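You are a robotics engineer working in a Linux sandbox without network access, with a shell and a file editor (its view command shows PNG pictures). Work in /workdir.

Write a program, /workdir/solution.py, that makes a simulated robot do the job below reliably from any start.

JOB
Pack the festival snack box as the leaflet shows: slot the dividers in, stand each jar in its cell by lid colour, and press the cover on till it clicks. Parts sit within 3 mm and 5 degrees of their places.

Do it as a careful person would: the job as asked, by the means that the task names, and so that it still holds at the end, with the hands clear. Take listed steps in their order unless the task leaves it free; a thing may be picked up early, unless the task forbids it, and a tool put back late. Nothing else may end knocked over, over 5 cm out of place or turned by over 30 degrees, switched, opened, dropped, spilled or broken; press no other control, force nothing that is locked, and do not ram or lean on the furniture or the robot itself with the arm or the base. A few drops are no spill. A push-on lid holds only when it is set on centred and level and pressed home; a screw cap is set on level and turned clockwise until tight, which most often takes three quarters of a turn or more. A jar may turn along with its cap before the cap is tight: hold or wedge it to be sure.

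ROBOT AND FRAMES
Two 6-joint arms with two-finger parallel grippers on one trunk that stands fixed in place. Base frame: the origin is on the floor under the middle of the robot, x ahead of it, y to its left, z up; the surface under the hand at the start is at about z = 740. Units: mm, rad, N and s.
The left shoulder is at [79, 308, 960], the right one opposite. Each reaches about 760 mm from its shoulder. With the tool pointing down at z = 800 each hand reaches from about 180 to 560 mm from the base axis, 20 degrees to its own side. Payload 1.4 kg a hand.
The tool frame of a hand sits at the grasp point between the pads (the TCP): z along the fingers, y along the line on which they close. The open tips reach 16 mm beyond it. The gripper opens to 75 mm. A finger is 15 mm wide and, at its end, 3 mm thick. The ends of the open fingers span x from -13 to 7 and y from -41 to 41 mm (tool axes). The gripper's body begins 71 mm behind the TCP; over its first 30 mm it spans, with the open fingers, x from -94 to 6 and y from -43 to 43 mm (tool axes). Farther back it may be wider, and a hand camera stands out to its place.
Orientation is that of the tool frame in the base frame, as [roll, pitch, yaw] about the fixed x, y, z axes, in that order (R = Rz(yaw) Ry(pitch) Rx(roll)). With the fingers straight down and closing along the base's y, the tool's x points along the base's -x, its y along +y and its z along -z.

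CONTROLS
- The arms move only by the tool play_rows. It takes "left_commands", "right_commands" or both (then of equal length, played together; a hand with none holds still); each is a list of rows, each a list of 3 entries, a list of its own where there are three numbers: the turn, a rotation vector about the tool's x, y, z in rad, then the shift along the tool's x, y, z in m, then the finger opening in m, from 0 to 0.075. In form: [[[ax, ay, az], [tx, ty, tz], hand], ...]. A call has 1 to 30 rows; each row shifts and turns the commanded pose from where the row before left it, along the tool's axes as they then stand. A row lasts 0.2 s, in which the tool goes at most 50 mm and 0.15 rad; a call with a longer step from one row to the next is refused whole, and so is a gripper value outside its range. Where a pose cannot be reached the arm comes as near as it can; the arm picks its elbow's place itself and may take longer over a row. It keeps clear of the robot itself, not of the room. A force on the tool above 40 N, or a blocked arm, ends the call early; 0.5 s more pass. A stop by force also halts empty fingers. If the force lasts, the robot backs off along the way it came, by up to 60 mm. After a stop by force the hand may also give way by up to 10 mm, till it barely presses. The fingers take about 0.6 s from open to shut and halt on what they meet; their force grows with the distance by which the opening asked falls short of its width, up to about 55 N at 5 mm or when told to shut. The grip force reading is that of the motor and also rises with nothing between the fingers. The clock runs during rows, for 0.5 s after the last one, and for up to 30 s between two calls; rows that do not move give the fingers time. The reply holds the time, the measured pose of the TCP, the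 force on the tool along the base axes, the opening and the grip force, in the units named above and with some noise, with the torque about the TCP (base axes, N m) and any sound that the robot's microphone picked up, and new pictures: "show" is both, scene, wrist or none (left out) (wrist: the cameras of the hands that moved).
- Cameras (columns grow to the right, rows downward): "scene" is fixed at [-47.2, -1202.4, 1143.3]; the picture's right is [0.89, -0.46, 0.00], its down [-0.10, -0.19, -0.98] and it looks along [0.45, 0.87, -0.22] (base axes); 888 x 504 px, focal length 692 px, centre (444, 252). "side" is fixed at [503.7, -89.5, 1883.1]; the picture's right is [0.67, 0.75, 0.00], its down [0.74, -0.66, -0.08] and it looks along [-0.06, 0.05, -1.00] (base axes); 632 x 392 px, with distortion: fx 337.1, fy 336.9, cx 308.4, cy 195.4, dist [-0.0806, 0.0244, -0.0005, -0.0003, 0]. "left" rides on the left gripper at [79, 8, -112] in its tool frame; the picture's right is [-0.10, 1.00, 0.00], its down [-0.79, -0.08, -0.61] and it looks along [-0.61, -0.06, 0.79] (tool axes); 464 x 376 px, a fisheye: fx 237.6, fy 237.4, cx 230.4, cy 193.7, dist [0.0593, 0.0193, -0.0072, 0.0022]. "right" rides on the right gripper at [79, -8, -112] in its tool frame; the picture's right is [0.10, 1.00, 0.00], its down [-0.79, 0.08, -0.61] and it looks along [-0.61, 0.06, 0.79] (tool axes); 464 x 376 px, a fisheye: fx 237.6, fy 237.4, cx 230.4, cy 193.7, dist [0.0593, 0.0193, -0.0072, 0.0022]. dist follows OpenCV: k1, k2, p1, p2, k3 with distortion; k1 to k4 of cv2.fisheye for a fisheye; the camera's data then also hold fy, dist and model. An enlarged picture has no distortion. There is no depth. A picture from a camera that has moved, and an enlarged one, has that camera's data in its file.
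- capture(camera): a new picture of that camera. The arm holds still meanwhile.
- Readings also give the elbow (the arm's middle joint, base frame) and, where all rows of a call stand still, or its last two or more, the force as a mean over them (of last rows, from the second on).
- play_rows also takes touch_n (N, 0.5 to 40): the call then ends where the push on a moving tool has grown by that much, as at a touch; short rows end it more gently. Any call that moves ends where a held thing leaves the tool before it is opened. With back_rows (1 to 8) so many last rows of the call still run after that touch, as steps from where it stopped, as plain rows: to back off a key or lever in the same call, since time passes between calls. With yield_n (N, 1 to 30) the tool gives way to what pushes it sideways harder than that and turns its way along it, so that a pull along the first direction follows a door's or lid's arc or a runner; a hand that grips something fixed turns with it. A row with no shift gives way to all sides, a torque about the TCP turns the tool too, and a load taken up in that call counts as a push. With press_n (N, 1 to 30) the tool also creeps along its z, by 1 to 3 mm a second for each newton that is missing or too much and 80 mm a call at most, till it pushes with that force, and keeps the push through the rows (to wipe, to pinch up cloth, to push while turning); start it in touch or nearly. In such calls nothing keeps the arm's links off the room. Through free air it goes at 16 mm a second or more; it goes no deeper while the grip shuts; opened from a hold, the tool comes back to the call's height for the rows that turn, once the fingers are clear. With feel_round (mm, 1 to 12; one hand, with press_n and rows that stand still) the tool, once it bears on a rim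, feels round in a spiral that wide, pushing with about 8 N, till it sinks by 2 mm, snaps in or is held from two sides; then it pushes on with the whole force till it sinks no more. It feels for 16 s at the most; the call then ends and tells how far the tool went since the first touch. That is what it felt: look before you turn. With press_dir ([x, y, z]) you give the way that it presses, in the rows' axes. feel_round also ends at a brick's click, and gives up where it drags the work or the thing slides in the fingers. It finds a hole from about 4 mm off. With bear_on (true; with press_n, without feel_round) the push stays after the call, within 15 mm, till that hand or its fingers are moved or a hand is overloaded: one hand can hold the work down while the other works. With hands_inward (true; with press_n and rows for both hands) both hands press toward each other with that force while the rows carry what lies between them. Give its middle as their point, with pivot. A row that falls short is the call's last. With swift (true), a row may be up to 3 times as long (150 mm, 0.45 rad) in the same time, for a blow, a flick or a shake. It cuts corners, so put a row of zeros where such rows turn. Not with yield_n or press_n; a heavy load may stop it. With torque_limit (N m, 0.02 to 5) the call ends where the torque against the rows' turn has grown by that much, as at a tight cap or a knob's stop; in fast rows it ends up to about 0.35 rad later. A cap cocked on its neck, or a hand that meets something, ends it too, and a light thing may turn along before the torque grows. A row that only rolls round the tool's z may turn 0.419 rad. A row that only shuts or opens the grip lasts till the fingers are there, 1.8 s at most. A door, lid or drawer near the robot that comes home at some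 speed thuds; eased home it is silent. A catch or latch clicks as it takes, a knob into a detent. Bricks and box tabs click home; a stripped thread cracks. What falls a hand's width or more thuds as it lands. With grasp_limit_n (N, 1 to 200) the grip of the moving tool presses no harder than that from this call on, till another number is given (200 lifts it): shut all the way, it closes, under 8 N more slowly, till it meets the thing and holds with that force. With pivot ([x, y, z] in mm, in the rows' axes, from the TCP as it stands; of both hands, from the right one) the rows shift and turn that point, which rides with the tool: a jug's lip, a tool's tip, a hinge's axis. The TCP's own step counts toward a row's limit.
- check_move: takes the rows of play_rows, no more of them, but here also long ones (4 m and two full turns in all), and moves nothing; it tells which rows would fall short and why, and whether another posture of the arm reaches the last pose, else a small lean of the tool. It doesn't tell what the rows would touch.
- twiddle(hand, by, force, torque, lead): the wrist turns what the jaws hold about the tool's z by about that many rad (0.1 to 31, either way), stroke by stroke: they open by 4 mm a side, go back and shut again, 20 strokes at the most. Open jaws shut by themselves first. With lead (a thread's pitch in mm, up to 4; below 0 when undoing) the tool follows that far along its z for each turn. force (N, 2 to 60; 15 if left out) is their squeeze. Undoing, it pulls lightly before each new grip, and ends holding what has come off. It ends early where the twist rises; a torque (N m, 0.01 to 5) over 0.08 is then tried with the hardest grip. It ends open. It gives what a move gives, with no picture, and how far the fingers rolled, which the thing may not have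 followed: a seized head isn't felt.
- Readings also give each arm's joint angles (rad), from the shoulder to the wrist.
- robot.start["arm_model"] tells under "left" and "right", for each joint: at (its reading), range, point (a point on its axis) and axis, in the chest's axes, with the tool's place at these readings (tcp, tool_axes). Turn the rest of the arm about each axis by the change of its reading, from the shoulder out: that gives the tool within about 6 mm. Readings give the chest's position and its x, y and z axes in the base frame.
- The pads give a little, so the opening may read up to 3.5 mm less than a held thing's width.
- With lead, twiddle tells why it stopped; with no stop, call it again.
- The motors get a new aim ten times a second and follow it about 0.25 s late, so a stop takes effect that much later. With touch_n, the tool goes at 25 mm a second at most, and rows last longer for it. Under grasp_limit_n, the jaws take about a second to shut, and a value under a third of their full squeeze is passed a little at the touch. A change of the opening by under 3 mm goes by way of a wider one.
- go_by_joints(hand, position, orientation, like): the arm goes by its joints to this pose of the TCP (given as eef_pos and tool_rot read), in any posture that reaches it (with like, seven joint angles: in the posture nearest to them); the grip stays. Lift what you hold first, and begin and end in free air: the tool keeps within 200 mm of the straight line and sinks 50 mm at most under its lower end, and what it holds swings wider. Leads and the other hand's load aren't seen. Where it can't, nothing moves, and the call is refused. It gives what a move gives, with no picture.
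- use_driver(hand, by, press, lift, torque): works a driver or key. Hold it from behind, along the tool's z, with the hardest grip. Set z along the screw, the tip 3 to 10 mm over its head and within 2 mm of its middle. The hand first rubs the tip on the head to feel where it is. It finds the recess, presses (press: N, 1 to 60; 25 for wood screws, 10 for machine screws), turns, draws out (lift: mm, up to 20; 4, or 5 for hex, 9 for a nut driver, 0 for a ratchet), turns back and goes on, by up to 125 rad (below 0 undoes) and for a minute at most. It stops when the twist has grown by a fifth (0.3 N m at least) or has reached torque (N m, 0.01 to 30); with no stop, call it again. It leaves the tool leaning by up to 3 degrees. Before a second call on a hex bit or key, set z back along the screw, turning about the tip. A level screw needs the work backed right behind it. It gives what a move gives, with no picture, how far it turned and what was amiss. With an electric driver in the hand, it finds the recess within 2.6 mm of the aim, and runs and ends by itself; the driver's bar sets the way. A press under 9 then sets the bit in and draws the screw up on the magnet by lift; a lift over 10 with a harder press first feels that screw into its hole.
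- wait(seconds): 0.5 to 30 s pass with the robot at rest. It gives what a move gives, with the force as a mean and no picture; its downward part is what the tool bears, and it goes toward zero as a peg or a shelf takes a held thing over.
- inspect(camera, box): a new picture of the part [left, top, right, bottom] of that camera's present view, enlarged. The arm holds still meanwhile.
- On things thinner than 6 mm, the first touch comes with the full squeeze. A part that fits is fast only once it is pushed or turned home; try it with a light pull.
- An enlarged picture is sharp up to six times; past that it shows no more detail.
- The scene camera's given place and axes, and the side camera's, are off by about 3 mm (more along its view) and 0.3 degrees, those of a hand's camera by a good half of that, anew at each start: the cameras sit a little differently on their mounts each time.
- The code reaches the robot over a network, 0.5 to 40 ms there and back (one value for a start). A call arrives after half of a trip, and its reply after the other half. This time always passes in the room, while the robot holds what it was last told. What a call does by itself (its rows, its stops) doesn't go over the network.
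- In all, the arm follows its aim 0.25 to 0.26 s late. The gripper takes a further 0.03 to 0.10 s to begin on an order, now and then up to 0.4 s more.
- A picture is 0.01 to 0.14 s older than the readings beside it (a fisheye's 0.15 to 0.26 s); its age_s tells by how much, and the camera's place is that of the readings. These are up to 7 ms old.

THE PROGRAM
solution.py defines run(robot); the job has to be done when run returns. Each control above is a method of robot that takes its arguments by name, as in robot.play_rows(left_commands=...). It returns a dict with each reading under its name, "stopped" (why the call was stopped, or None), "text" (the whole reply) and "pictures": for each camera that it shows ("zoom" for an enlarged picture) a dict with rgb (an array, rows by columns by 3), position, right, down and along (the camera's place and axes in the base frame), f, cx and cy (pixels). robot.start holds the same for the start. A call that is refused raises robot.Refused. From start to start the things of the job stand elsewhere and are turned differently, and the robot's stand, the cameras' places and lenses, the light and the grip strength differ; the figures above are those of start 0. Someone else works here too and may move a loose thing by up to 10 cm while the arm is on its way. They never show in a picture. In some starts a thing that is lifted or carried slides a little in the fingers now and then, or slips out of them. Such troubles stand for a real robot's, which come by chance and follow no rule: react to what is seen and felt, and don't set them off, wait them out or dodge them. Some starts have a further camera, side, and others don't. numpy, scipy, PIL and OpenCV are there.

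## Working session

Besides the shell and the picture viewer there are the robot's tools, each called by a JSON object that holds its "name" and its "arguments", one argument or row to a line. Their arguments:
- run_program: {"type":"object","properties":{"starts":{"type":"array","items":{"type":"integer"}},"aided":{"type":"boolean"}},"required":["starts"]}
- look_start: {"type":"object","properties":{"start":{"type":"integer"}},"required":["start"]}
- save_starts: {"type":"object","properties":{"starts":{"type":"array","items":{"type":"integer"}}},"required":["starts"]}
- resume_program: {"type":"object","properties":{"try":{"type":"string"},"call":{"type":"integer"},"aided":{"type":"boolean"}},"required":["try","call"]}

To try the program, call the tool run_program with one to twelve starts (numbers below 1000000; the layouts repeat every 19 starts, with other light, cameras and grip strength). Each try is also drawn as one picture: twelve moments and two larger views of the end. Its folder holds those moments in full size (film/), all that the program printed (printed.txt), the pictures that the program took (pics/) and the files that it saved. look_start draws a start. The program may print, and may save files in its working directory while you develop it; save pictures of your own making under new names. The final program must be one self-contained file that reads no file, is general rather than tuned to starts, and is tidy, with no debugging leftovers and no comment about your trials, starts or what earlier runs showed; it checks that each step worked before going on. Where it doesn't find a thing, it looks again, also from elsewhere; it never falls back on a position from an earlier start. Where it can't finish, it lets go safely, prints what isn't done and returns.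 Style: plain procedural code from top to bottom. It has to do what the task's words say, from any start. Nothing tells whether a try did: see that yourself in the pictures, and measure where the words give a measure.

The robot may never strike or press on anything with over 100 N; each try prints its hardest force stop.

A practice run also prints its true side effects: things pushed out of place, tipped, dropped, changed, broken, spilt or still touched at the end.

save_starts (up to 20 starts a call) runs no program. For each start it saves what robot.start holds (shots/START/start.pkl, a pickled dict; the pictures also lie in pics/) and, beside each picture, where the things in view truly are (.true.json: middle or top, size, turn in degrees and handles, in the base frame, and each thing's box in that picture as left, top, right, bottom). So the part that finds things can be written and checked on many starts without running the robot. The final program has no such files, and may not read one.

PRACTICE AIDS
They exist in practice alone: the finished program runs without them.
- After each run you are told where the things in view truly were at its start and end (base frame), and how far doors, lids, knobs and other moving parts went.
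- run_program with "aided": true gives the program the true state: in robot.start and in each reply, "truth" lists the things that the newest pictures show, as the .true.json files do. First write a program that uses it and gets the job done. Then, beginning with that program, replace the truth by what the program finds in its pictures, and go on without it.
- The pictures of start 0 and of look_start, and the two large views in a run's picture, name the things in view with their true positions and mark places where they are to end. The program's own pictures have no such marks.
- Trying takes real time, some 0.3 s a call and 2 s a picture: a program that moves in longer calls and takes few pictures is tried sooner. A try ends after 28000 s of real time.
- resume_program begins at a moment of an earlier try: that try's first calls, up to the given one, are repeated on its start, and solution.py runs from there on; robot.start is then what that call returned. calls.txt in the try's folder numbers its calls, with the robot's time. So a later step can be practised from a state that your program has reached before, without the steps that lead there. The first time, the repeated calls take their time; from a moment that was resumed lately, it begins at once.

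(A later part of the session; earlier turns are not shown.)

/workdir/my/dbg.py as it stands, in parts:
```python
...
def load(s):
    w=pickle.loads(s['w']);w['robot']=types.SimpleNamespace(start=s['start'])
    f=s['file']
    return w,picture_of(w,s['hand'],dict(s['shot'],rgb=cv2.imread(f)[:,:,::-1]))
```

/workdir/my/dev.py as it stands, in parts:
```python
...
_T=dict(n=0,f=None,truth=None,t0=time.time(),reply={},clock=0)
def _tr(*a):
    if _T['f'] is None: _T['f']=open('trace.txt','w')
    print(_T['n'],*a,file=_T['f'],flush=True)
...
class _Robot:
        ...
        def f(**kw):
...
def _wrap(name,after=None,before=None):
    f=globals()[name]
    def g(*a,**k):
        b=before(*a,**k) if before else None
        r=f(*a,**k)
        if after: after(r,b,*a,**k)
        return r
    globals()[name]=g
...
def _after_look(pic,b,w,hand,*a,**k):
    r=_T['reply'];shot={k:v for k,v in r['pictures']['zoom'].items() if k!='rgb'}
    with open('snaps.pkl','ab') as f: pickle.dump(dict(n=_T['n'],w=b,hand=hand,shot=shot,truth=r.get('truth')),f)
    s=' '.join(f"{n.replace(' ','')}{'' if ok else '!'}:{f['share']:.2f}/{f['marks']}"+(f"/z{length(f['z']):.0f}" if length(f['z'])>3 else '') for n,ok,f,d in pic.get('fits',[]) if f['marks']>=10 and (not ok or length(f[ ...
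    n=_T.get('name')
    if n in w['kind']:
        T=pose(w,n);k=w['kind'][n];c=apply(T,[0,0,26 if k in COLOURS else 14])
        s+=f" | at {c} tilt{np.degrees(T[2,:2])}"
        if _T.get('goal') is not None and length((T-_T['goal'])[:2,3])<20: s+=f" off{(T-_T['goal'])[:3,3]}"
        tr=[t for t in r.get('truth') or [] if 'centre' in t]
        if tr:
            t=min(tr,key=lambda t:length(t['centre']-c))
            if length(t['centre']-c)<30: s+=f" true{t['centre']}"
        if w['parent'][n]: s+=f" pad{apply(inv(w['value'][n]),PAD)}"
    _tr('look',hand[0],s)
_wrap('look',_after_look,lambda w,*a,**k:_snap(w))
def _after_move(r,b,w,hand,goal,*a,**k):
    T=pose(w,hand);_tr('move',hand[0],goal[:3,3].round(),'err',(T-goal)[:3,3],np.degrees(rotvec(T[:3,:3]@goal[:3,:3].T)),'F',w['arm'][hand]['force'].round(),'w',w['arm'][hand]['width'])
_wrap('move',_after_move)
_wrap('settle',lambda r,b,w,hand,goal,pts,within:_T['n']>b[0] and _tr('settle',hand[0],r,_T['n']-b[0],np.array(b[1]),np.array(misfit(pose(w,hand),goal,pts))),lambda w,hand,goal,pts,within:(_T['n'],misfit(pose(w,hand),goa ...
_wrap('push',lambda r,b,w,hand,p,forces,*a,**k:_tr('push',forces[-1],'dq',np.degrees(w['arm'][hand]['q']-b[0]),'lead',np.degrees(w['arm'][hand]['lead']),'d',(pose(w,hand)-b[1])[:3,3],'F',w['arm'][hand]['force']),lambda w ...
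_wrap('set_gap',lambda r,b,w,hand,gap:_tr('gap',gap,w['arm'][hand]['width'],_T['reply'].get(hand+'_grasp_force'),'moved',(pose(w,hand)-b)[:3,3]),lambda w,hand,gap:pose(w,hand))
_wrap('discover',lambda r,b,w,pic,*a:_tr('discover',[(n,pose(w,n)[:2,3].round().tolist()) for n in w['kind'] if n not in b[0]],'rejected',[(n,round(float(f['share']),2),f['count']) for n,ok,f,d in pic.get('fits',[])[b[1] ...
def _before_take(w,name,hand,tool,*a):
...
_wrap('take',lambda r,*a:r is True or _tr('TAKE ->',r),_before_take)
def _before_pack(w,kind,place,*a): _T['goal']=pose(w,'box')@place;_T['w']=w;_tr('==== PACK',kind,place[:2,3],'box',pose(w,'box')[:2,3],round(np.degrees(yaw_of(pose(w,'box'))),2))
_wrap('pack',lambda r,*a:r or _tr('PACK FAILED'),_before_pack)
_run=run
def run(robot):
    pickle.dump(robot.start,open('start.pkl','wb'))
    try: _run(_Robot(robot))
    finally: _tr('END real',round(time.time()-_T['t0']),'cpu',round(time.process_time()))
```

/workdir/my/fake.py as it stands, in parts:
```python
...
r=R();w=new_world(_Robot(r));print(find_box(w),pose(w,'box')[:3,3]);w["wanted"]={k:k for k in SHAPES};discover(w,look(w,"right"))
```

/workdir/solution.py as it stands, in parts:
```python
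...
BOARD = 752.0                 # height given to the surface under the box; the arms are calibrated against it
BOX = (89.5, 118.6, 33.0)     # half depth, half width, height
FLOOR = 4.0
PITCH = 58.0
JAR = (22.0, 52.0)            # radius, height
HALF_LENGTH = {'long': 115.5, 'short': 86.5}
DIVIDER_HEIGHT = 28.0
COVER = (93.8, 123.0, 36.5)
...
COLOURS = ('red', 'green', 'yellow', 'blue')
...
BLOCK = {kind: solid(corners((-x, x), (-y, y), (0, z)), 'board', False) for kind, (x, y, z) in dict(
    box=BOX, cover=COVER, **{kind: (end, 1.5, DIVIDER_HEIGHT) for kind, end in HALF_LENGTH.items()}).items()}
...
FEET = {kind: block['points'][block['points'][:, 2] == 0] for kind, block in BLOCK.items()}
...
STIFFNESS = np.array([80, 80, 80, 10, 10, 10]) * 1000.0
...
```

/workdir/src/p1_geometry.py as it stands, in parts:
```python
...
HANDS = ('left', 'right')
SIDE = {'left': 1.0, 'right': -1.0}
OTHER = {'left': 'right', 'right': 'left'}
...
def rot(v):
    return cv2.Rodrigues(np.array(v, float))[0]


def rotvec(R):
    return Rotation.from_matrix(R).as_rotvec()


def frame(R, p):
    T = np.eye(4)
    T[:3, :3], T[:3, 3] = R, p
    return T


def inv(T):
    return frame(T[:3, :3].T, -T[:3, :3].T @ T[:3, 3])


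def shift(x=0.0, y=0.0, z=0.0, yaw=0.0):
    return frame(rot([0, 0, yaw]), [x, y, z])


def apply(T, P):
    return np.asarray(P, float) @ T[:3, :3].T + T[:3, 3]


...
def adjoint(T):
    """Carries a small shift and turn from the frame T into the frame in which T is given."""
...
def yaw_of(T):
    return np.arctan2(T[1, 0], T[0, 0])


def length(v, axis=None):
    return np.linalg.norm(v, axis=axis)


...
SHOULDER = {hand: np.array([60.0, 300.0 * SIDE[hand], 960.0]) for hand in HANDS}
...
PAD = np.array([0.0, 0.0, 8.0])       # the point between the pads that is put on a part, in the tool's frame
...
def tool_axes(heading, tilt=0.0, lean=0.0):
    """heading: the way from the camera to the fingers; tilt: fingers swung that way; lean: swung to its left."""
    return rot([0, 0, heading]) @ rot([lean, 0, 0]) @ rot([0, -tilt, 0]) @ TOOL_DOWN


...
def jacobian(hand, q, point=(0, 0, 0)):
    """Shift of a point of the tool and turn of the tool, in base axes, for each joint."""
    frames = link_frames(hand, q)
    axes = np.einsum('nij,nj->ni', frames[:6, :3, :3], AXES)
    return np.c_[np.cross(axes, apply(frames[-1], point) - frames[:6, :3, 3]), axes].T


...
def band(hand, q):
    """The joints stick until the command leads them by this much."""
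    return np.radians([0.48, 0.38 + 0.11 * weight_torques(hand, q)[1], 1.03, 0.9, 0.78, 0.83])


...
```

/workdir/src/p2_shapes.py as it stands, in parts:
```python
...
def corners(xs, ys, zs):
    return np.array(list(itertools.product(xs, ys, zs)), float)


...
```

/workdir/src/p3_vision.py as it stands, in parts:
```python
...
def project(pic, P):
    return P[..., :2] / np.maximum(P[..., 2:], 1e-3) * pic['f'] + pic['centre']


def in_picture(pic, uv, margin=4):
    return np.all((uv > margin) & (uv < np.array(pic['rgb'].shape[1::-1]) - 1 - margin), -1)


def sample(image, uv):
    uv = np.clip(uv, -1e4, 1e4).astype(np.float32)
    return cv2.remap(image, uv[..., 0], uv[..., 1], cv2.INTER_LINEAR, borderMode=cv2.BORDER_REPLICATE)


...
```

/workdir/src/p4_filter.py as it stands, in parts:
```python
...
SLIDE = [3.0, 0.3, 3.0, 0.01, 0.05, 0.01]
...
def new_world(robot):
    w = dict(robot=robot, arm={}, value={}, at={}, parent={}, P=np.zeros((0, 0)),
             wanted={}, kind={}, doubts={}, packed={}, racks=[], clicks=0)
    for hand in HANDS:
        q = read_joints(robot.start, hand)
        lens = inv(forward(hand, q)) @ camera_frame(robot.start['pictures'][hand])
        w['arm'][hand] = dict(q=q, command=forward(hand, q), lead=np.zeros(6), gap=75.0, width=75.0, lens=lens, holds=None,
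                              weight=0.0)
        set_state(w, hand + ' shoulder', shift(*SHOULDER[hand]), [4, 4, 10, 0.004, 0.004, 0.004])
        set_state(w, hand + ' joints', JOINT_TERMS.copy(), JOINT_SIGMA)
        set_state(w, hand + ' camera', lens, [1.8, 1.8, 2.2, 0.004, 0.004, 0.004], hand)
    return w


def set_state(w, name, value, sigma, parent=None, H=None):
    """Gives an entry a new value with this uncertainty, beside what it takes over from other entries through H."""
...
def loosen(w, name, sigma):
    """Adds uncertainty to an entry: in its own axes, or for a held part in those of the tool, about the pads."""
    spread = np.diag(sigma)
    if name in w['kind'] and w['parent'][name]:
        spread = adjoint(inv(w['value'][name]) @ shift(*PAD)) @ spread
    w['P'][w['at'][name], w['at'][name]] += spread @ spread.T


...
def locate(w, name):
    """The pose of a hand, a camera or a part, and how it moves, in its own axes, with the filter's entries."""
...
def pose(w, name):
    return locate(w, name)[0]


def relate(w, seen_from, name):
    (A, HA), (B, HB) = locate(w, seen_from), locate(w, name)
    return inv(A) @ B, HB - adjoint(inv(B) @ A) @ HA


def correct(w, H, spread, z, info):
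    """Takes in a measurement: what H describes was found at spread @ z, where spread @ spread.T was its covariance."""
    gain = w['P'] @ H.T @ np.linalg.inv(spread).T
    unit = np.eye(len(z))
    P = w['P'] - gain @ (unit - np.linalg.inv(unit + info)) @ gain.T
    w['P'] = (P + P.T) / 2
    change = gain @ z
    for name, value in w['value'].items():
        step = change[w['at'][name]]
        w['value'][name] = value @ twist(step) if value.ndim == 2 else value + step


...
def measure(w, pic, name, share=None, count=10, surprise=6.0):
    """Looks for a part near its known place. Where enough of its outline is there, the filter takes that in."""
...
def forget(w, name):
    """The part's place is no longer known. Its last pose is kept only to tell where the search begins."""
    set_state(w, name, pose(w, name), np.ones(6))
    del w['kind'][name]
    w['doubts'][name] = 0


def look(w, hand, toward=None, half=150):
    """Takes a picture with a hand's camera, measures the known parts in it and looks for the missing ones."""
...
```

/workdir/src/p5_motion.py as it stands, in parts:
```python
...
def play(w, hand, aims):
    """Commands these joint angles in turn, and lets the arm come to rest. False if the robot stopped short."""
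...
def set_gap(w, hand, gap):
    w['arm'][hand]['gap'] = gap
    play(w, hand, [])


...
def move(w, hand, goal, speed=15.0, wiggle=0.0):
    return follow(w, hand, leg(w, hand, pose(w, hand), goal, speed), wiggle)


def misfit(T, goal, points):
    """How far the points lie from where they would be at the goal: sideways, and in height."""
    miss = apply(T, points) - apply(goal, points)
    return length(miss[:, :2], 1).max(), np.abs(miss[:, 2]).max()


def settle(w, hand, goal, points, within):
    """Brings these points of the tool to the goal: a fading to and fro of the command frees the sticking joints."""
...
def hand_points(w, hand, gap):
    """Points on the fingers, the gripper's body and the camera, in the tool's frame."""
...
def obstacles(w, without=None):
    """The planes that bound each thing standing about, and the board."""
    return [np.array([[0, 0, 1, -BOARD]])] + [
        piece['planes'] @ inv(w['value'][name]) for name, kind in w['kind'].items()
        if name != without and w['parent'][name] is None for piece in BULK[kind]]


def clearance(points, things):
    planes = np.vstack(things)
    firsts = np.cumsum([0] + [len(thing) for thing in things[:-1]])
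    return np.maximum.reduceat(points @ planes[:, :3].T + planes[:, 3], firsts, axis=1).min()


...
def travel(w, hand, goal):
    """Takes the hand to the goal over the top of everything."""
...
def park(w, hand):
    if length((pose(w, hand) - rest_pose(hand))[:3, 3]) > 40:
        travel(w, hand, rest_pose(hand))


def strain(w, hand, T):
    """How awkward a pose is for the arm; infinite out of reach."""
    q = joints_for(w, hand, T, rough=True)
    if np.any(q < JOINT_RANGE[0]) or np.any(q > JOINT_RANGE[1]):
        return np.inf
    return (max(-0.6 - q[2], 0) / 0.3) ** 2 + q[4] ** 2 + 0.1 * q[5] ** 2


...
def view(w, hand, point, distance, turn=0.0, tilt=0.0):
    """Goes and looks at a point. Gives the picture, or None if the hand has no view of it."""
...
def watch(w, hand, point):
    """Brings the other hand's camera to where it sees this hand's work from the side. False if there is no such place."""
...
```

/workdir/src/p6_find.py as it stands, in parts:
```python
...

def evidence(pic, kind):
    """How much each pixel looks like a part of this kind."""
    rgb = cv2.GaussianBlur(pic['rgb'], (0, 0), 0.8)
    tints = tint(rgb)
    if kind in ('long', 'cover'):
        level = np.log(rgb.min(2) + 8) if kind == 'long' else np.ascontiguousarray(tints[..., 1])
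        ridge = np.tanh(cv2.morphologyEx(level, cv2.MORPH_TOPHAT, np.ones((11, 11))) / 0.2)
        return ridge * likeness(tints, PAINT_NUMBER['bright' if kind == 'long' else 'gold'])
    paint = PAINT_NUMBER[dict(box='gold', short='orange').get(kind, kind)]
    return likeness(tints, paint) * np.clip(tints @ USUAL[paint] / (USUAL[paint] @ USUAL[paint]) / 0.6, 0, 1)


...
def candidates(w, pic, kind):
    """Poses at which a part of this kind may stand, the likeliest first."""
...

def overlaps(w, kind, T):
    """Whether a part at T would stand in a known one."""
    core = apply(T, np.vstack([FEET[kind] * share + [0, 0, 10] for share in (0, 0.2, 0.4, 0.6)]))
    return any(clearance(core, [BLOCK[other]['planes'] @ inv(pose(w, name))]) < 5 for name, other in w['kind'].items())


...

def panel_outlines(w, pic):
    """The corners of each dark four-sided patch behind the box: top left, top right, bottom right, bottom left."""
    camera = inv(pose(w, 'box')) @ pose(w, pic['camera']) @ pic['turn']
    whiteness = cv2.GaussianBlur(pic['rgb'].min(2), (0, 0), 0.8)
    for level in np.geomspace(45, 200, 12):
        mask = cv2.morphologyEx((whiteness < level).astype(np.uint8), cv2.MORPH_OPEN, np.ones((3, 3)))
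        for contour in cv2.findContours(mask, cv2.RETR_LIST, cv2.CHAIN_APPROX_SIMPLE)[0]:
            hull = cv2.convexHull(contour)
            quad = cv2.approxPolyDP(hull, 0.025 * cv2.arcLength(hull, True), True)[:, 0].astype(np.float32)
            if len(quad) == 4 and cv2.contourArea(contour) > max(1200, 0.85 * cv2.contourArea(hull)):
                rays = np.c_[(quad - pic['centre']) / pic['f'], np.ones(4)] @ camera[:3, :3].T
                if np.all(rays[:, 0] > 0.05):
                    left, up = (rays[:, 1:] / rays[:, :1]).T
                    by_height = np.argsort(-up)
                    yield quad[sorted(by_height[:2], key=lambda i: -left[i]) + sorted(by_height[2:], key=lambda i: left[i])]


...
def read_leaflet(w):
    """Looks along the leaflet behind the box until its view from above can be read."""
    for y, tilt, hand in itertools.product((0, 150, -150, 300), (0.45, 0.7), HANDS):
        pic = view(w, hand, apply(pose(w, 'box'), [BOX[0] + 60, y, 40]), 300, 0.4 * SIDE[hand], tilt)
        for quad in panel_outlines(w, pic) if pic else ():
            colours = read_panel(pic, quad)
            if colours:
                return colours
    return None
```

View /workdir/my/a.png

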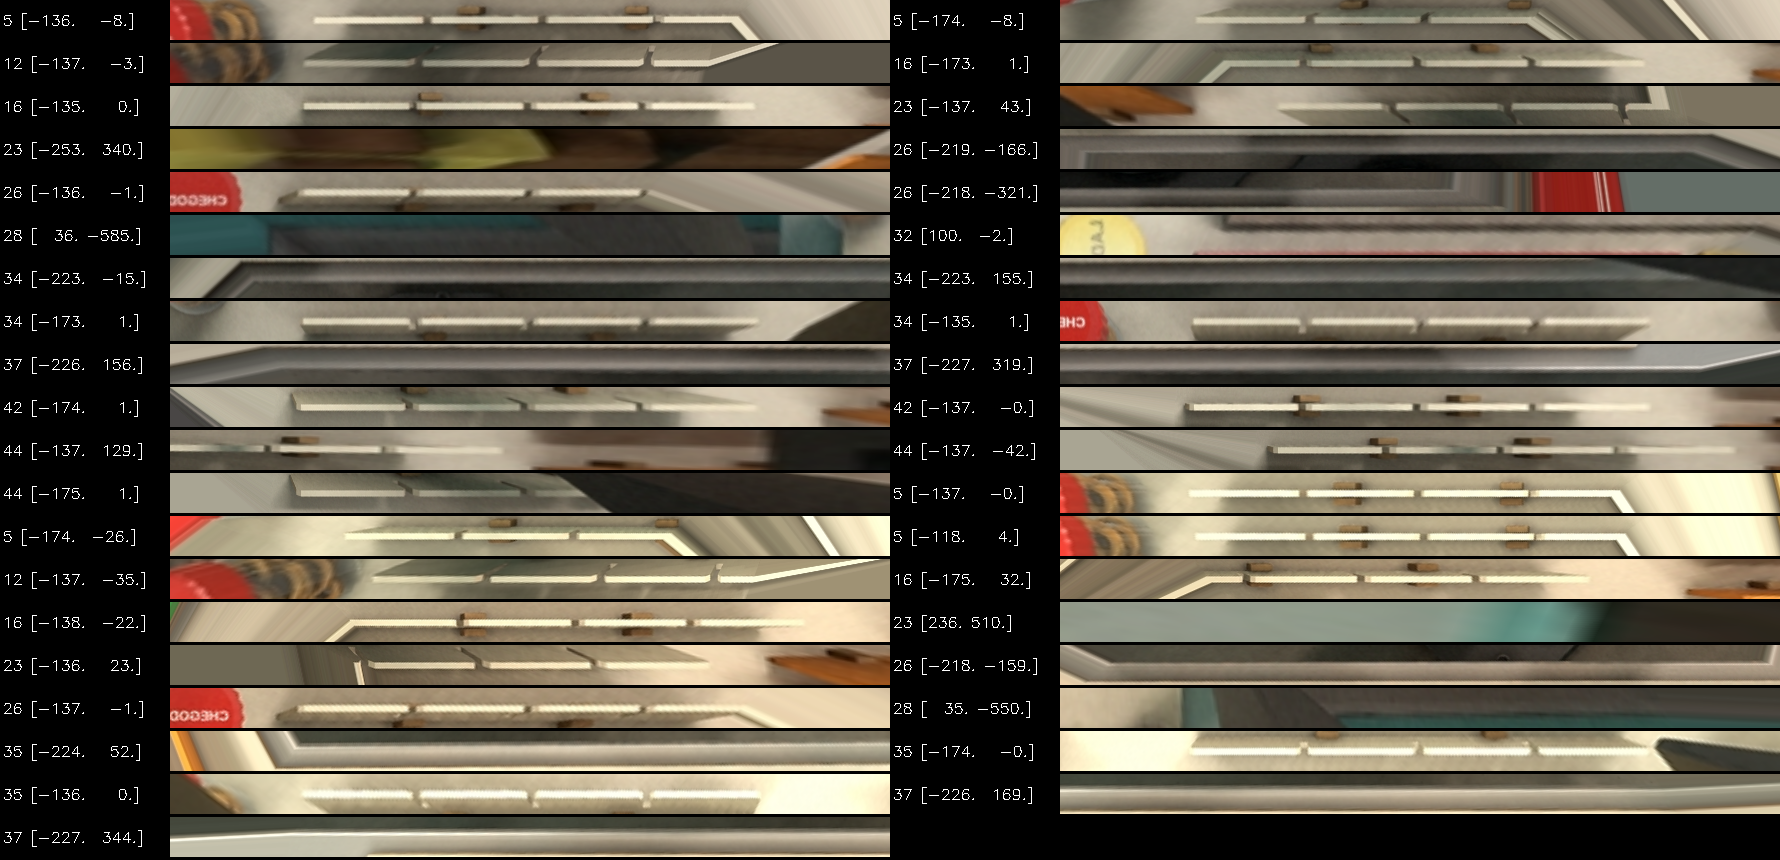

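```bash
cd /workdir && python3 - <<'E'
s=open('src/p4_filter.py').read()
s=s.replace('''def correct(''','''def set_by_box(w, name, place, sigma):
    """A part rests at this place in the box's frame."""
    T, H = locate(w, 'box')
    set_state(w, name, T @ place, sigma, H=adjoint(inv(place)) @ H)


def place_of(w, name):
    return inv(pose(w, 'box')) @ pose(w, name)


def correct(''')
open('src/p4_filter.py','w').write(s)

s=open('src/p6_find.py').read()
a=s.index('def overlaps');b=s.index('def panel_outlines')
s=s[:a]+'''def by_notches(w, pic, T):
    """Shifts a long divider along itself onto the three notches in its top edge. None if they are not there."""
    x, y = np.arange(-100, 101), np.arange(-2.5, 3, 0.5)
    strip = np.stack(np.meshgrid(x, y, [DIVIDER_HEIGHT]), -1)[:, :, 0]
    uv = project(pic, apply(inv(pose(w, pic['camera']) @ pic['turn']) @ T, strip))
    level = cv2.blur(np.log(sample(pic['rgb'], uv).min(2) + 8), (3, 3))
    depth = (np.minimum(np.roll(level, 7, 1), np.roll(level, -7, 1)) - level).max(0)
    weakest = np.min([np.roll(depth, k * int(PITCH)) for k in (-1, 0, 1)], 0) * (np.abs(x) < 25)
    return T @ shift(x[weakest.argmax()]) if weakest.max() > 0.08 and in_picture(pic, uv).all() else None


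def overlaps(w, kind, T):
    """Whether a part at T would stand in a known one."""
    core = apply(T, np.vstack([FEET[kind] * share + [0, 0, 10] for share in (0, 0.2, 0.4, 0.6)]))
    return any(clearance(core, [BLOCK[other]['planes'] @ inv(pose(w, name))]) < 5 for name, other in w['kind'].items())


def missing(w, kind=None):
    return [name for name in w['wanted'] if name not in w['kind'] and kind in (None, w['wanted'][name])]


def discover(w, pic):
    """Looks in a picture for the parts whose places are not known."""
    for kind in dict.fromkeys(w['wanted'][name] for name in missing(w)):
        sigma, share, count, farthest = PROOF[kind]
        for T in candidates(w, pic, kind):
            T = by_notches(w, pic, T) if kind == 'long' else T
            if (T is None or not missing(w, kind) or overlaps(w, kind, T)
                    or length((T - pose(w, pic['camera']))[:3, 3]) > farthest):
                continue
            name = missing(w, kind)[0]
            if kind == 'box':
                set_state(w, name, T, sigma)
            else:
                set_by_box(w, name, inv(pose(w, 'box')) @ T, sigma)
            w['kind'][name], w['doubts'][name] = kind, 0
            if not measure(w, pic, name, share, count):
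                del w['kind'][name]


def nearer_hand(point):
    return min(HANDS, key=lambda hand: length(point - SHOULDER[hand]))


def search(w, points, kind=None, distance=330.0):
    """Looks at these points, and then again from other sides, until no part of this kind is missing."""
    for (turn, tilt), point in itertools.product(((0, 0), (0.6, 0.2), (-0.6, 0.1)), points):
        if missing(w, kind):
            view(w, nearer_hand(point), point, distance, turn, tilt)
    return not missing(w, kind)


def find_box(w):
    """Finds the box and calibrates both arms on it."""
    w['wanted'] = {'box': 'box'}
    if not search(w, [np.array([x, y, BOARD]) for x in (520, 380, 640) for y in (80, -120, 280, -320)], distance=450):
        return False
    for hand in HANDS:
        for distance, turn, tilt in ((330, 0, 0.1), (230, 0.7 * SIDE[hand], 0), (230, -0.6 * SIDE[hand], 0)):
            view(w, hand, pose(w, 'box')[:3, 3], distance, turn, tilt)
    return True


def find_parts(w, kind=None):
    """Looks for the missing parts: where they were lost from sight, and then all round the box."""
    lost_at = [w['lost_at'][name] for name in missing(w, kind) if name in w['lost_at']]
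    around = [(-90, -230), (-90, -370), (70, -350), (70, -210), (-160, 1), (-140, 270), (0, 270), (0, 0), (-60, 430), (0, -500)]
    return search(w, lost_at, kind) or search(w, [apply(pose(w, 'box'), [x, y, 0]) for x, y in around], kind)


# ---------------------------------------------------------------- reading the leaflet

'''+s[b:]
s=s.replace('''

def evidence''','''
# What it takes to believe in a part: the uncertainty of its patch, the share and count of marks on edges, the distance.
PROOF = dict(box=([15, 15, 0, 0, 0, 0.08], 0.5, 150, 800), cover=([4, 4, 0, 0, 0, 0.03], 0.55, 150, 480),
             long=([2, 2, 0, 0, 0, 0.02], 0.55, 65, 450), short=([6, 4, 0, 0, 0, 0.04], 0.65, 60, 450),
             **dict.fromkeys(COLOURS, ([3, 3, 0, 0, 0, 0], 0.8, 24, 450)))


def evidence''',1)
s=s.replace("itertools.product((0, 150, -150, 300), (0.45, 0.7), HANDS)","itertools.product((0, 150, -150, 300), (0.45, 0.7), HANDS[::-1])")
open('src/p6_find.py','w').write(s)
s=open('src/p4_filter.py').read()
s=s.replace('''    """The part's place is no longer known. Its last pose is kept only to tell where the search begins."""
    set_state(w, name, pose(w, name), np.ones(6))
    del w['kind'][name]
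    w['doubts'][name] = 0
''','''    w['lost_at'][name] = np.r_[pose(w, name)[:2, 3], BOARD]
    del w['kind'][name]
''').replace("doubts={}, packed={}","doubts={}, lost_at={}, packed={}")
open('src/p4_filter.py','w').write(s)
E
cat > src/p7_plan.py <<'E'
# ---------------------------------------------------------------- choosing a grasp

GRIP_HEIGHT = dict(long=20.5, short=20.5, cover=58.0, **dict.fromkeys(COLOURS, 44.5))
GRIP_WIDTH = dict(long=3.0, short=3.0, cover=30.0, **dict.fromkeys(COLOURS, 44.0))
OPEN_GAP = dict(long=20.0, short=20.0, cover=55.0, **dict.fromkeys(COLOURS, 53.0))
WEIGHT = dict(long=0.2, short=0.15, cover=1.9, **dict.fromkeys(COLOURS, 0.45))


def grip_frame(kind, heading, tilt, along=0.0):
    """The tool's pose in the frame of the part that it holds."""
    R = tool_axes(heading, tilt)
    return frame(R, [along, 0, GRIP_HEIGHT[kind]] - R @ PAD)


def pose_cost(w, hand, T, points, things):
    cost = strain(w, hand, T)
    if cost == np.inf:
        return cost
    room = clearance(apply(T, points), things)
    return max(cost, strain(w, hand, shift(z=38) @ T)) + (max(7 - room, 0) / 3) ** 2 if room > -1 else np.inf


def plan_transfer(w, name, source, goal):
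    """The easiest way to take a part from source to goal: its cost, the hand, and the tool's pose at each end."""
    kind, things = w['kind'][name], obstacles(w, name)
    headings = np.arange(24) * np.pi / 12
    turns = [shift(yaw=turn) for turn in (headings if kind in COLOURS else (0, np.pi))]
    if kind in COLOURS:
        grips = itertools.product([0], np.arange(0, 0.95, 0.1), [0], [0])
    elif kind == 'cover':
        grips = itertools.product(headings[:12], np.arange(0, 0.75, 0.1), [0], [0])
    else:
        alongs = (-20, -42, -74, 20) if kind == 'long' else (0, -52)
        grips = itertools.product([0], np.arange(0, 0.75, 0.1), alongs, sorted(np.arange(-5, 6) * 0.03, key=abs))
    points = {hand: hand_points(w, hand, OPEN_GAP[kind]) for hand in HANDS}
    best = dict(cost=np.inf)
    for hand, (heading, tilt, along, lean) in itertools.product(HANDS, grips):
        plan = dict(cost=2 * tilt ** 2 + (along / 60) ** 2 + (along > 0) + 50 * abs(lean), name=name, hand=hand, lean=abs(lean))
        grip = grip_frame(kind, heading, tilt, along)
        for end, T in (('put', goal), ('take', source)):
            if plan['cost'] < best['cost']:
                poses = [T @ turn @ frame(rot([lean * (end == 'put'), 0, 0]), 0) @ grip for turn in turns]
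                costs = [pose_cost(w, hand, tool, points[hand], things) for tool in poses]
                plan.update({'cost': plan['cost'] + min(costs), end: poses[np.argmin(costs)]})
        if plan['cost'] < best['cost']:
            best = plan
    return best


def plan_relay(w, name, goal):
    """A free spot among the parts at which one hand can leave a jar for the other, and the way there."""
    box = pose(w, 'box')
    area = ConvexHull(np.vstack([apply(T, FEET[kind])[:, :2] for kind, T in w['layout']])).equations
    racks = [BLOCK[kind]['planes'] @ inv(T) for kind, T in w['layout'] if kind in HALF_LENGTH]
    things = obstacles(w, name)[1:] + racks + [BLOCK['box']['planes'] @ inv(box)]
    spots = [box @ shift(x, y) for x in range(-200, 100, 20) for y in range(-400, 400, 20)]
    spots = [T for T in spots if np.max(area @ [*T[:2, 3], 1]) < -JAR[0] and clearance(T[None, :3, 3], things) > 2 * JAR[0]]
    for T in sorted(spots, key=lambda T: max(length(T[:3, 3] - SHOULDER[hand]) for hand in HANDS))[:15]:
        plan = plan_transfer(w, name, pose(w, name), T)
        if plan['cost'] + plan_transfer(w, name, T, goal)['cost'] < np.inf:
            return inv(box) @ T, plan
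    return None, dict(cost=np.inf)


E
cat > src/p8_steps.py <<'E'
# ---------------------------------------------------------------- taking and putting

def attach(w, name, hand):
    """From now on the part rides with the tool; the pads have centred it and set it straight between them."""
    T, H = relate(w, hand, name)
    kind = w['kind'][name]
    held = apply(inv(T), PAD) * [kind in HALF_LENGTH, 0, 1]
    across = T[1, :3] * [kind not in HALF_LENGTH, 1, 0]
    R = rot(np.cross(T[:3, :3] @ across / length(across), [0, 1, 0])) @ T[:3, :3]
    T = frame(R, apply(T, held) * [1, 0, 1] - R @ held)
    A = adjoint(inv(T) @ shift(*PAD))
    turn = 0.012 if kind in HALF_LENGTH else 0.02
    set_state(w, name, T, [0.7, 0.3, 0.7, turn, turn, turn], hand, A @ np.diag([1, 0, 1, 0, 1, 0]) @ np.linalg.inv(A) @ H)
    w['arm'][hand].update(holds=name, weight=WEIGHT[kind])


def take(w, name, hand, tool):
    """Picks a part up. False if it is not where the grasp was planned for, or is not in the fingers."""
    kind, arm = w['kind'][name], w['arm'][hand]
    known = {other: pose(w, other) for other in w['kind']}
    grip = inv(known[name]) @ tool
    park(w, OTHER[hand])
    arm['gap'] = 75.0
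    travel(w, hand, shift(z=55) @ tool)
    arm['gap'] = OPEN_GAP[kind]
    if name not in look(w, hand)['seen'] or name not in w['kind']:
        return False
    if any(other not in w['kind'] or length((pose(w, other) - T)[:3, 3]) > 12 for other, T in known.items()):
        return False
    move(w, hand, pose(w, name) @ grip)
    settle(w, hand, pose(w, name) @ grip, PAD + corners((-20, 20), (0,), (0,)), 2.0)
    if name in look(w, hand)['seen'] and length((pose(w, name) - known[name])[:3, 3]) < 12:
        settle(w, hand, pose(w, name) @ grip, PAD + corners((-20, 20), (0,), (0,)), 2.0)
        set_gap(w, hand, 0.0)
        if max(GRIP_WIDTH[kind] - 5, 0.9) < arm['width'] < GRIP_WIDTH[kind] + 3:
            attach(w, name, hand)
            return True
        set_gap(w, hand, OPEN_GAP[kind])
    move(w, hand, shift(z=55) @ pose(w, hand))
    return False


def let_go(w, hand, place, sigma):
    """Opens the fingers and rises; the part is then expected at this place."""
    arm = w['arm'][hand]
    name = arm['holds']
    arm.update(holds=None, weight=0.0)
    set_by_box(w, name, place, sigma)
    set_gap(w, hand, OPEN_GAP[w['kind'][name]])
    move(w, hand, shift(z=55) @ pose(w, hand))


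def turned_for(w, hand, place, tool):
    """The place for the held part, turned by the part's symmetry so that the tool gets the planned heading."""
    name = w['arm'][hand]['holds']
    turn = yaw_of(inv(pose(w, 'box') @ place) @ tool @ w['value'][name])
    return place @ shift(yaw=turn if w['kind'][name] in COLOURS else np.pi * np.round(turn / np.pi))


def tool_for(w, hand, place, height=0.0):
    return shift(z=height) @ pose(w, 'box') @ place @ inv(w['value'][w['arm'][hand]['holds']])


def look_with_both(w, hand, name, watched):
    """Whether the hand's own camera or that of the watching hand finds the part."""
    seen = look(w, hand)['seen']
    if watched and name in w['kind']:
        seen |= look(w, OTHER[hand], pose(w, name)[:3, 3], 85)['seen']
    return name in seen and name in w['kind']


def line_up(w, hand, place, height, within, watched=False):
    """Holds the part at this height above its place, until the pictures show it there."""
    name = w['arm'][hand]['holds']
    feet = FEET[w['kind'][name]]
    for _ in range(4):
        look_with_both(w, hand, name, watched)
        sideways, up = misfit(place_of(w, name), shift(z=height) @ place, feet)
        if sideways < within + 0.4 and up < within + 1.8:
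            return True
        settle(w, hand, tool_for(w, hand, place, height), apply(w['value'][name], feet), within)
    return False


def push(w, hand, forces, wiggle=0.0):
    """Bears straight down through the pads, a row for each force. Each joint is led by its share."""
    q = w['arm'][hand]['q']
    lead = -jacobian(hand, q, PAD)[2] / STIFFNESS
    swing = wiggle * band(hand, q) * [1, 0, 0, 1, 1, 1]
    return play(w, hand, [q + lead * force + swing * (-1) ** i for i, force in enumerate(forces)] + [q + lead * forces[-1]])


def off_by(w, name, place):
    """How far a part is from its place: a jar by its middle, other parts by their worst corner."""
    T = inv(place) @ place_of(w, name)
    if w['kind'][name] in COLOURS:
        return length(T[:3, 3])
    return max(misfit(T, shift(yaw=np.pi * np.round(yaw_of(T) / np.pi)), FEET[w['kind'][name]]))


def put_jar(w, name, hand, place, plan):
    travel(w, hand, tool_for(w, hand, place, 45))
    line_up(w, hand, place, 45, 4.0)
    move(w, hand, tool_for(w, hand, place, 2.5), 12)
    line_up(w, hand, place, 2.5, 0.8)
    let_go(w, hand, shift(*place_of(w, name)[:2, 3], place[2, 3]), [2, 2, 0, 0, 0, 0])
    return look_with_both(w, hand, name, False) and off_by(w, name, place) < 2.0


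def put_divider(w, name, hand, place, plan):
    lean = np.copysign(plan['lean'], (plan['put'] @ w['value'][name])[2, 1])
    held = place @ frame(rot([lean, 0, 0]), 0)
    held = shift(*(place - held)[:3, 2] * 7) @ held
    depth = 15 if lean else 0
    travel(w, hand, tool_for(w, hand, held, 45))
    watched = watch(w, hand, apply(pose(w, 'box') @ place, [0, 0, 30]))
    for _ in range(4):
        loosen(w, name, 0.6 * np.array(SLIDE))
        line_up(w, hand, held, 34, 0.9, watched)
        move(w, hand, tool_for(w, hand, held, depth - 2), 4, wiggle=1.6)
        if not lean:
            push(w, hand, [2, 4, 6, 6, 6, 3, 0], wiggle=1.6)
        look_with_both(w, hand, name, watched)
        if misfit(place_of(w, name), shift(z=depth) @ held, FEET[w['kind'][name]])[1] < (8 if lean else 2.5):
            break
        move(w, hand, tool_for(w, hand, held, 36), 10)
    else:
        return False
    let_go(w, hand, shift(z=depth / 3) @ place, [0.4, 0.3, 0.4 + depth / 3, 0.01, 0.003 + depth / 400, 0.002])
    return look_with_both(w, hand, name, watched) and off_by(w, name, place) < 2.0


def put_cover(w, name, hand, place, plan):
    """Hooks the cover over one corner of the box, draws it against the walls, lays it level and presses it home."""
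    corner = np.array([-1, -SIDE[hand], 0])
    slope = corner * 3.0 / COVER
    tipped = shift(z=BOX[2]) @ frame(rot([-slope[1], slope[0], 0]), 0) @ shift(yaw=yaw_of(place))
    travel(w, hand, tool_for(w, hand, tipped, 40))
    watched = watch(w, hand, apply(pose(w, 'box'), [0, 0, 40]))
    loosen(w, name, [2, 0, 2, 0.02, 0.03, 0.02])
    line_up(w, hand, tipped, 40, 3.0, watched)
    for _ in range(4):
        line_up(w, hand, shift(*2 * corner) @ tipped, 8, 1.2, watched)
        move(w, hand, tool_for(w, hand, shift(*2 * corner) @ tipped, -2), 3, wiggle=1.6)
        look_with_both(w, hand, name, watched)  # DEV
        move(w, hand, tool_for(w, hand, shift(*-5 * corner) @ tipped, -4), 1.5, wiggle=2.0)
        look_with_both(w, hand, name, watched)  # DEV
        move(w, hand, tool_for(w, hand, shift(*-2 * corner) @ place, -3), 1.5, wiggle=2.0)
        push(w, hand, [2, 4, 4, 4, 2, 1], wiggle=2.0)
        look_with_both(w, hand, name, watched)
        if off_by(w, name, place) < LEDGE - 2.5:
            break
        move(w, hand, tool_for(w, hand, tipped, 10), 8)
    else:
        return False
    clicks = w['clicks']
    for force in (8, 12, 16, 20, 25, 30):
        if w['clicks'] == clicks:
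            push(w, hand, [force - 3, force, force])
    push(w, hand, [8, 4, 0])
    let_go(w, hand, place, [0.7, 0.7, 2, 0.01, 0.01, 0.005])
    return look_with_both(w, hand, name, watched) and off_by(w, name, place) < 2.5 and w['clicks'] > clicks


def pack(w, kind, place):
    """Brings a part of this kind to its place in the box, and tries again until the pictures show it there."""
    put = put_jar if kind in COLOURS else put_cover if kind == 'cover' else put_divider
    for _ in range(6):
        find_parts(w, kind)
        goal = pose(w, 'box') @ place
        loose = [name for name in w['kind'] if w['kind'][name] == kind and name not in w['packed']]
        loose = [name for name in loose if np.all(np.abs(place_of(w, name)[:2, 3]) < BOX[:2])] or loose
        if not loose:
            return False
        target, plan = place, min((plan_transfer(w, name, pose(w, name), goal) for name in loose), key=lambda plan: plan['cost'])
        for name in loose:
            if plan['cost'] == np.inf and kind in COLOURS:
                target, plan = plan_relay(w, name, goal)
        if plan['cost'] == np.inf:
            return False
        name, hand = plan['name'], plan['hand']
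        try:
            if not take(w, name, hand, plan['take']):
                if name in w['kind']:
                    loosen(w, name, [2, 2, 0, 0, 0, 0.01])
            elif put(w, name, hand, turned_for(w, hand, target, plan['put']), plan) and target is place:
                w['packed'][name] = place
                return True
            elif w['arm'][hand]['holds']:
                return False
        except Slipped:
            pass
    return False


def run(robot):
    w = new_world(robot)
    if not find_box(w):
        return
    colours = read_leaflet(w)
    steps = [('long', shift(x, 0, FLOOR, np.pi / 2)) for x in (PITCH / 2, -PITCH / 2)]
    steps += [('short', shift(0, y, FLOOR)) for y in (-PITCH, 0, PITCH)]
    steps += [(colour, shift(*cell, FLOOR)) for colour, cell in zip(colours, CELLS)]
    steps += [('cover', shift(z=BOX[2] - LEDGE))]
    w['wanted'].update({f'{kind} {number}': kind for number, (kind, _) in enumerate(steps)})
    find_parts(w)
    w['layout'] = [(kind, pose(w, name)) for name, kind in w['kind'].items()]
    for kind, place in steps:
        if not pack(w, kind, place):
            print('failed', kind)
            if any(arm['holds'] for arm in w['arm'].values()):
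                return
    for hand in HANDS:
        park(w, hand)
E
python3 - <<'E'
s=open('/workdir/src/p4_filter.py').read().replace("racks=[], ","layout=[], ");open('/workdir/src/p4_filter.py','w').write(s)
s=open('/workdir/my/dev.py').read()
a=s.index('def _after_move');b=s.index("_wrap('settle'")
s=s[:a]+'''def _after_follow(r,b,w,hand,path,*a,**k):
    T=pose(w,hand);goal=_T['leg'];_tr('move',hand[0],len(path),goal[:3,3].round(),'err',(T-goal)[:3,3],np.degrees(rotvec(T[:3,:3]@goal[:3,:3].T)),'F',w['arm'][hand]['force'].round(),'w',w['arm'][hand]['width'])
_wrap('follow',_after_follow)
_wrap('leg',lambda r,b,w,hand,start,goal,*a,**k:_T.update(leg=goal))
def _after_play(r,b,w,hand,aims):
    a=w['arm'][hand]
    with open('plays.pkl','ab') as f: pickle.dump(dict(n=_T['n'],hand=hand,q0=b,aims=np.array(aims),q=a['q'],lead=a['lead'],kind=w['kind'].get(a['holds']),weight=a['weight'],force=a['force'],ok=r,by=[f.function for f in _insp.stack(0)[2:9] if f.function!='g']),f)
_wrap('play',_after_play,lambda w,hand,aims:w['arm'][hand]['q'])
_wrap('forget',lambda r,b,w,name:_tr('FORGET',name,w['lost_at'][name]))
_wrap('read_leaflet',lambda r,b,w:_tr('LEAFLET',r and ''.join(c[0] for c in r)))
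_wrap('plan_relay',lambda r,b,*a:_tr('RELAY',r[0] is not None and r[0][:2,3],r[1]['cost']))
for _p in ('put_jar','put_divider','put_cover'): _wrap(_p,lambda r,b,w,name,hand,place,plan:_tr('PUT',name,r,'cost',round(plan['cost'],1),'lean',plan['lean'],'off',name in w['kind'] and (place_of(w,name)-place)[:3,3]))
'''+s[b:]
s=s.replace("_wrap('push',lambda r,b,w,hand,p,forces,*a,**k:_tr('push',forces[-1],'dq',np.degrees(w['arm'][hand]['q']-b[0]),'lead',np.degrees(w['arm'][hand]['lead']),","_wrap('push',lambda r,b,w,hand,forces,*a,**k:_tr('push',max(forces),")
s=s.replace("_wrap('discover',lambda r,b,w,pic,*a:_tr(","_wrap('discover',lambda r,b,w,pic,*a:len(b[0])<len(w['wanted']) and _tr(")
s=s.replace("s+=f\" off{(T-_T['goal'])[:3,3]}\"","s+=f\" off{(place_of(w,n)-_T['place'])[:3,3]}\"")
s=s.replace("_T['goal']=pose(w,'box')@place;","_T['goal']=pose(w,'box')@place;_T['place']=place;")
# estimate and truth, both in the box's frame
s=s.replace("T=pose(w,n);k=w['kind'][n];c=apply(T,[0,0,26 if k in COLOURS else 14])","T=pose(w,n);k=w['kind'][n];c=apply(place_of(w,n),[0,0,26 if k in COLOURS else 14])")
s=s.replace("""            t=min(tr,key=lambda t:length(t['centre']-c))
            if length(t['centre']-c)<30: s+=f" true{t['centre']}\"""","""            t=min(tr,key=lambda t:length(t['centre']-_T['origin']-c))['centre']-_T['origin']
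            if length(t-c)<20 and k!='cover': s+=f" E{c-t}\"""")
s=s.replace("    try: _run(","    tr=[t['centre'] for t in robot.start.get('truth') or [] if 'long' in str(t.get('name',t))]\n    _T['origin']=np.array(min(tr))+[175,0,-14] if tr else np.zeros(3)\n    try: _run(")
open('/workdir/my/dev.py','w').write(s)
E
cat my/fake.py; python3 -c "
import pickle;s=pickle.load(open('/workdir/runs/011_start3/start.pkl','rb'));print(s['truth'][:2])"
```

```text
# a smoke test with a robot that follows its commands and shows one fixed picture
import os;os.makedirs('/tmp/f',exist_ok=True);os.chdir('/tmp/f')
exec(open('/workdir/solution.py').read())
class R:
    Refused=KeyError
    def __init__(s):
        s.start=pickle.load(open('/workdir/shots/12/start.pkl','rb'));s.T={h:forward(h,read_joints(s.start,h)) for h in HANDS}
        s.pic=[m for m in pickle.load(open('/workdir/runs/004_start12/log.pkl','rb')) if m['kind']=='pic' and m['cam']=='right']
    def play_rows(s,**k):
        r=dict(stopped=None,text='')
        for h in HANDS:
            for a,t,g in k.get(h+'_commands',[]):
                assert length(a)<=.15 and length(t)<=.05;s.T[h]=s.T[h]@frame(rot(a),np.array(t)*1000);r[h+'_width']=g*1000
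            q=inverse(h,s.T[h])*[-SIDE[h],1,1,1,SIDE[h],SIDE[h]]+np.array([0,0,1,1,1,0])*np.pi/2
            r.update({h+'_joint angles':np.insert(q,2,0),h+'_eef_pos':s.T[h][:3,3],h+'_force':[0,0,0]})
        return r
    def inspect(s,camera,box): return dict(text='',pictures=dict(zoom=s.pic[1]['pic']))
r=R();w=new_world(_Robot(r));print(find_box(w),pose(w,'box')[:3,3]);w["wanted"]={k:k for k in SHAPES};discover(w,look(w,"right"))
[{'name': 'long divider', 'centre': [292.0, 0.0, 766.0], 'size': [231.0, 3.0, 28.0], 'yaw': -90.0, 'tilt': 0, 'foot_top_z': [752.0, 780.0]}, {'name': 'long divider', 'centre': [330.0, 0.0, 766.0], 'size': [231.0, 3.0, 28.0], 'yaw': -90.0, 'tilt': 0, 'foot_top_z': [752.0, 780.0]}]
```

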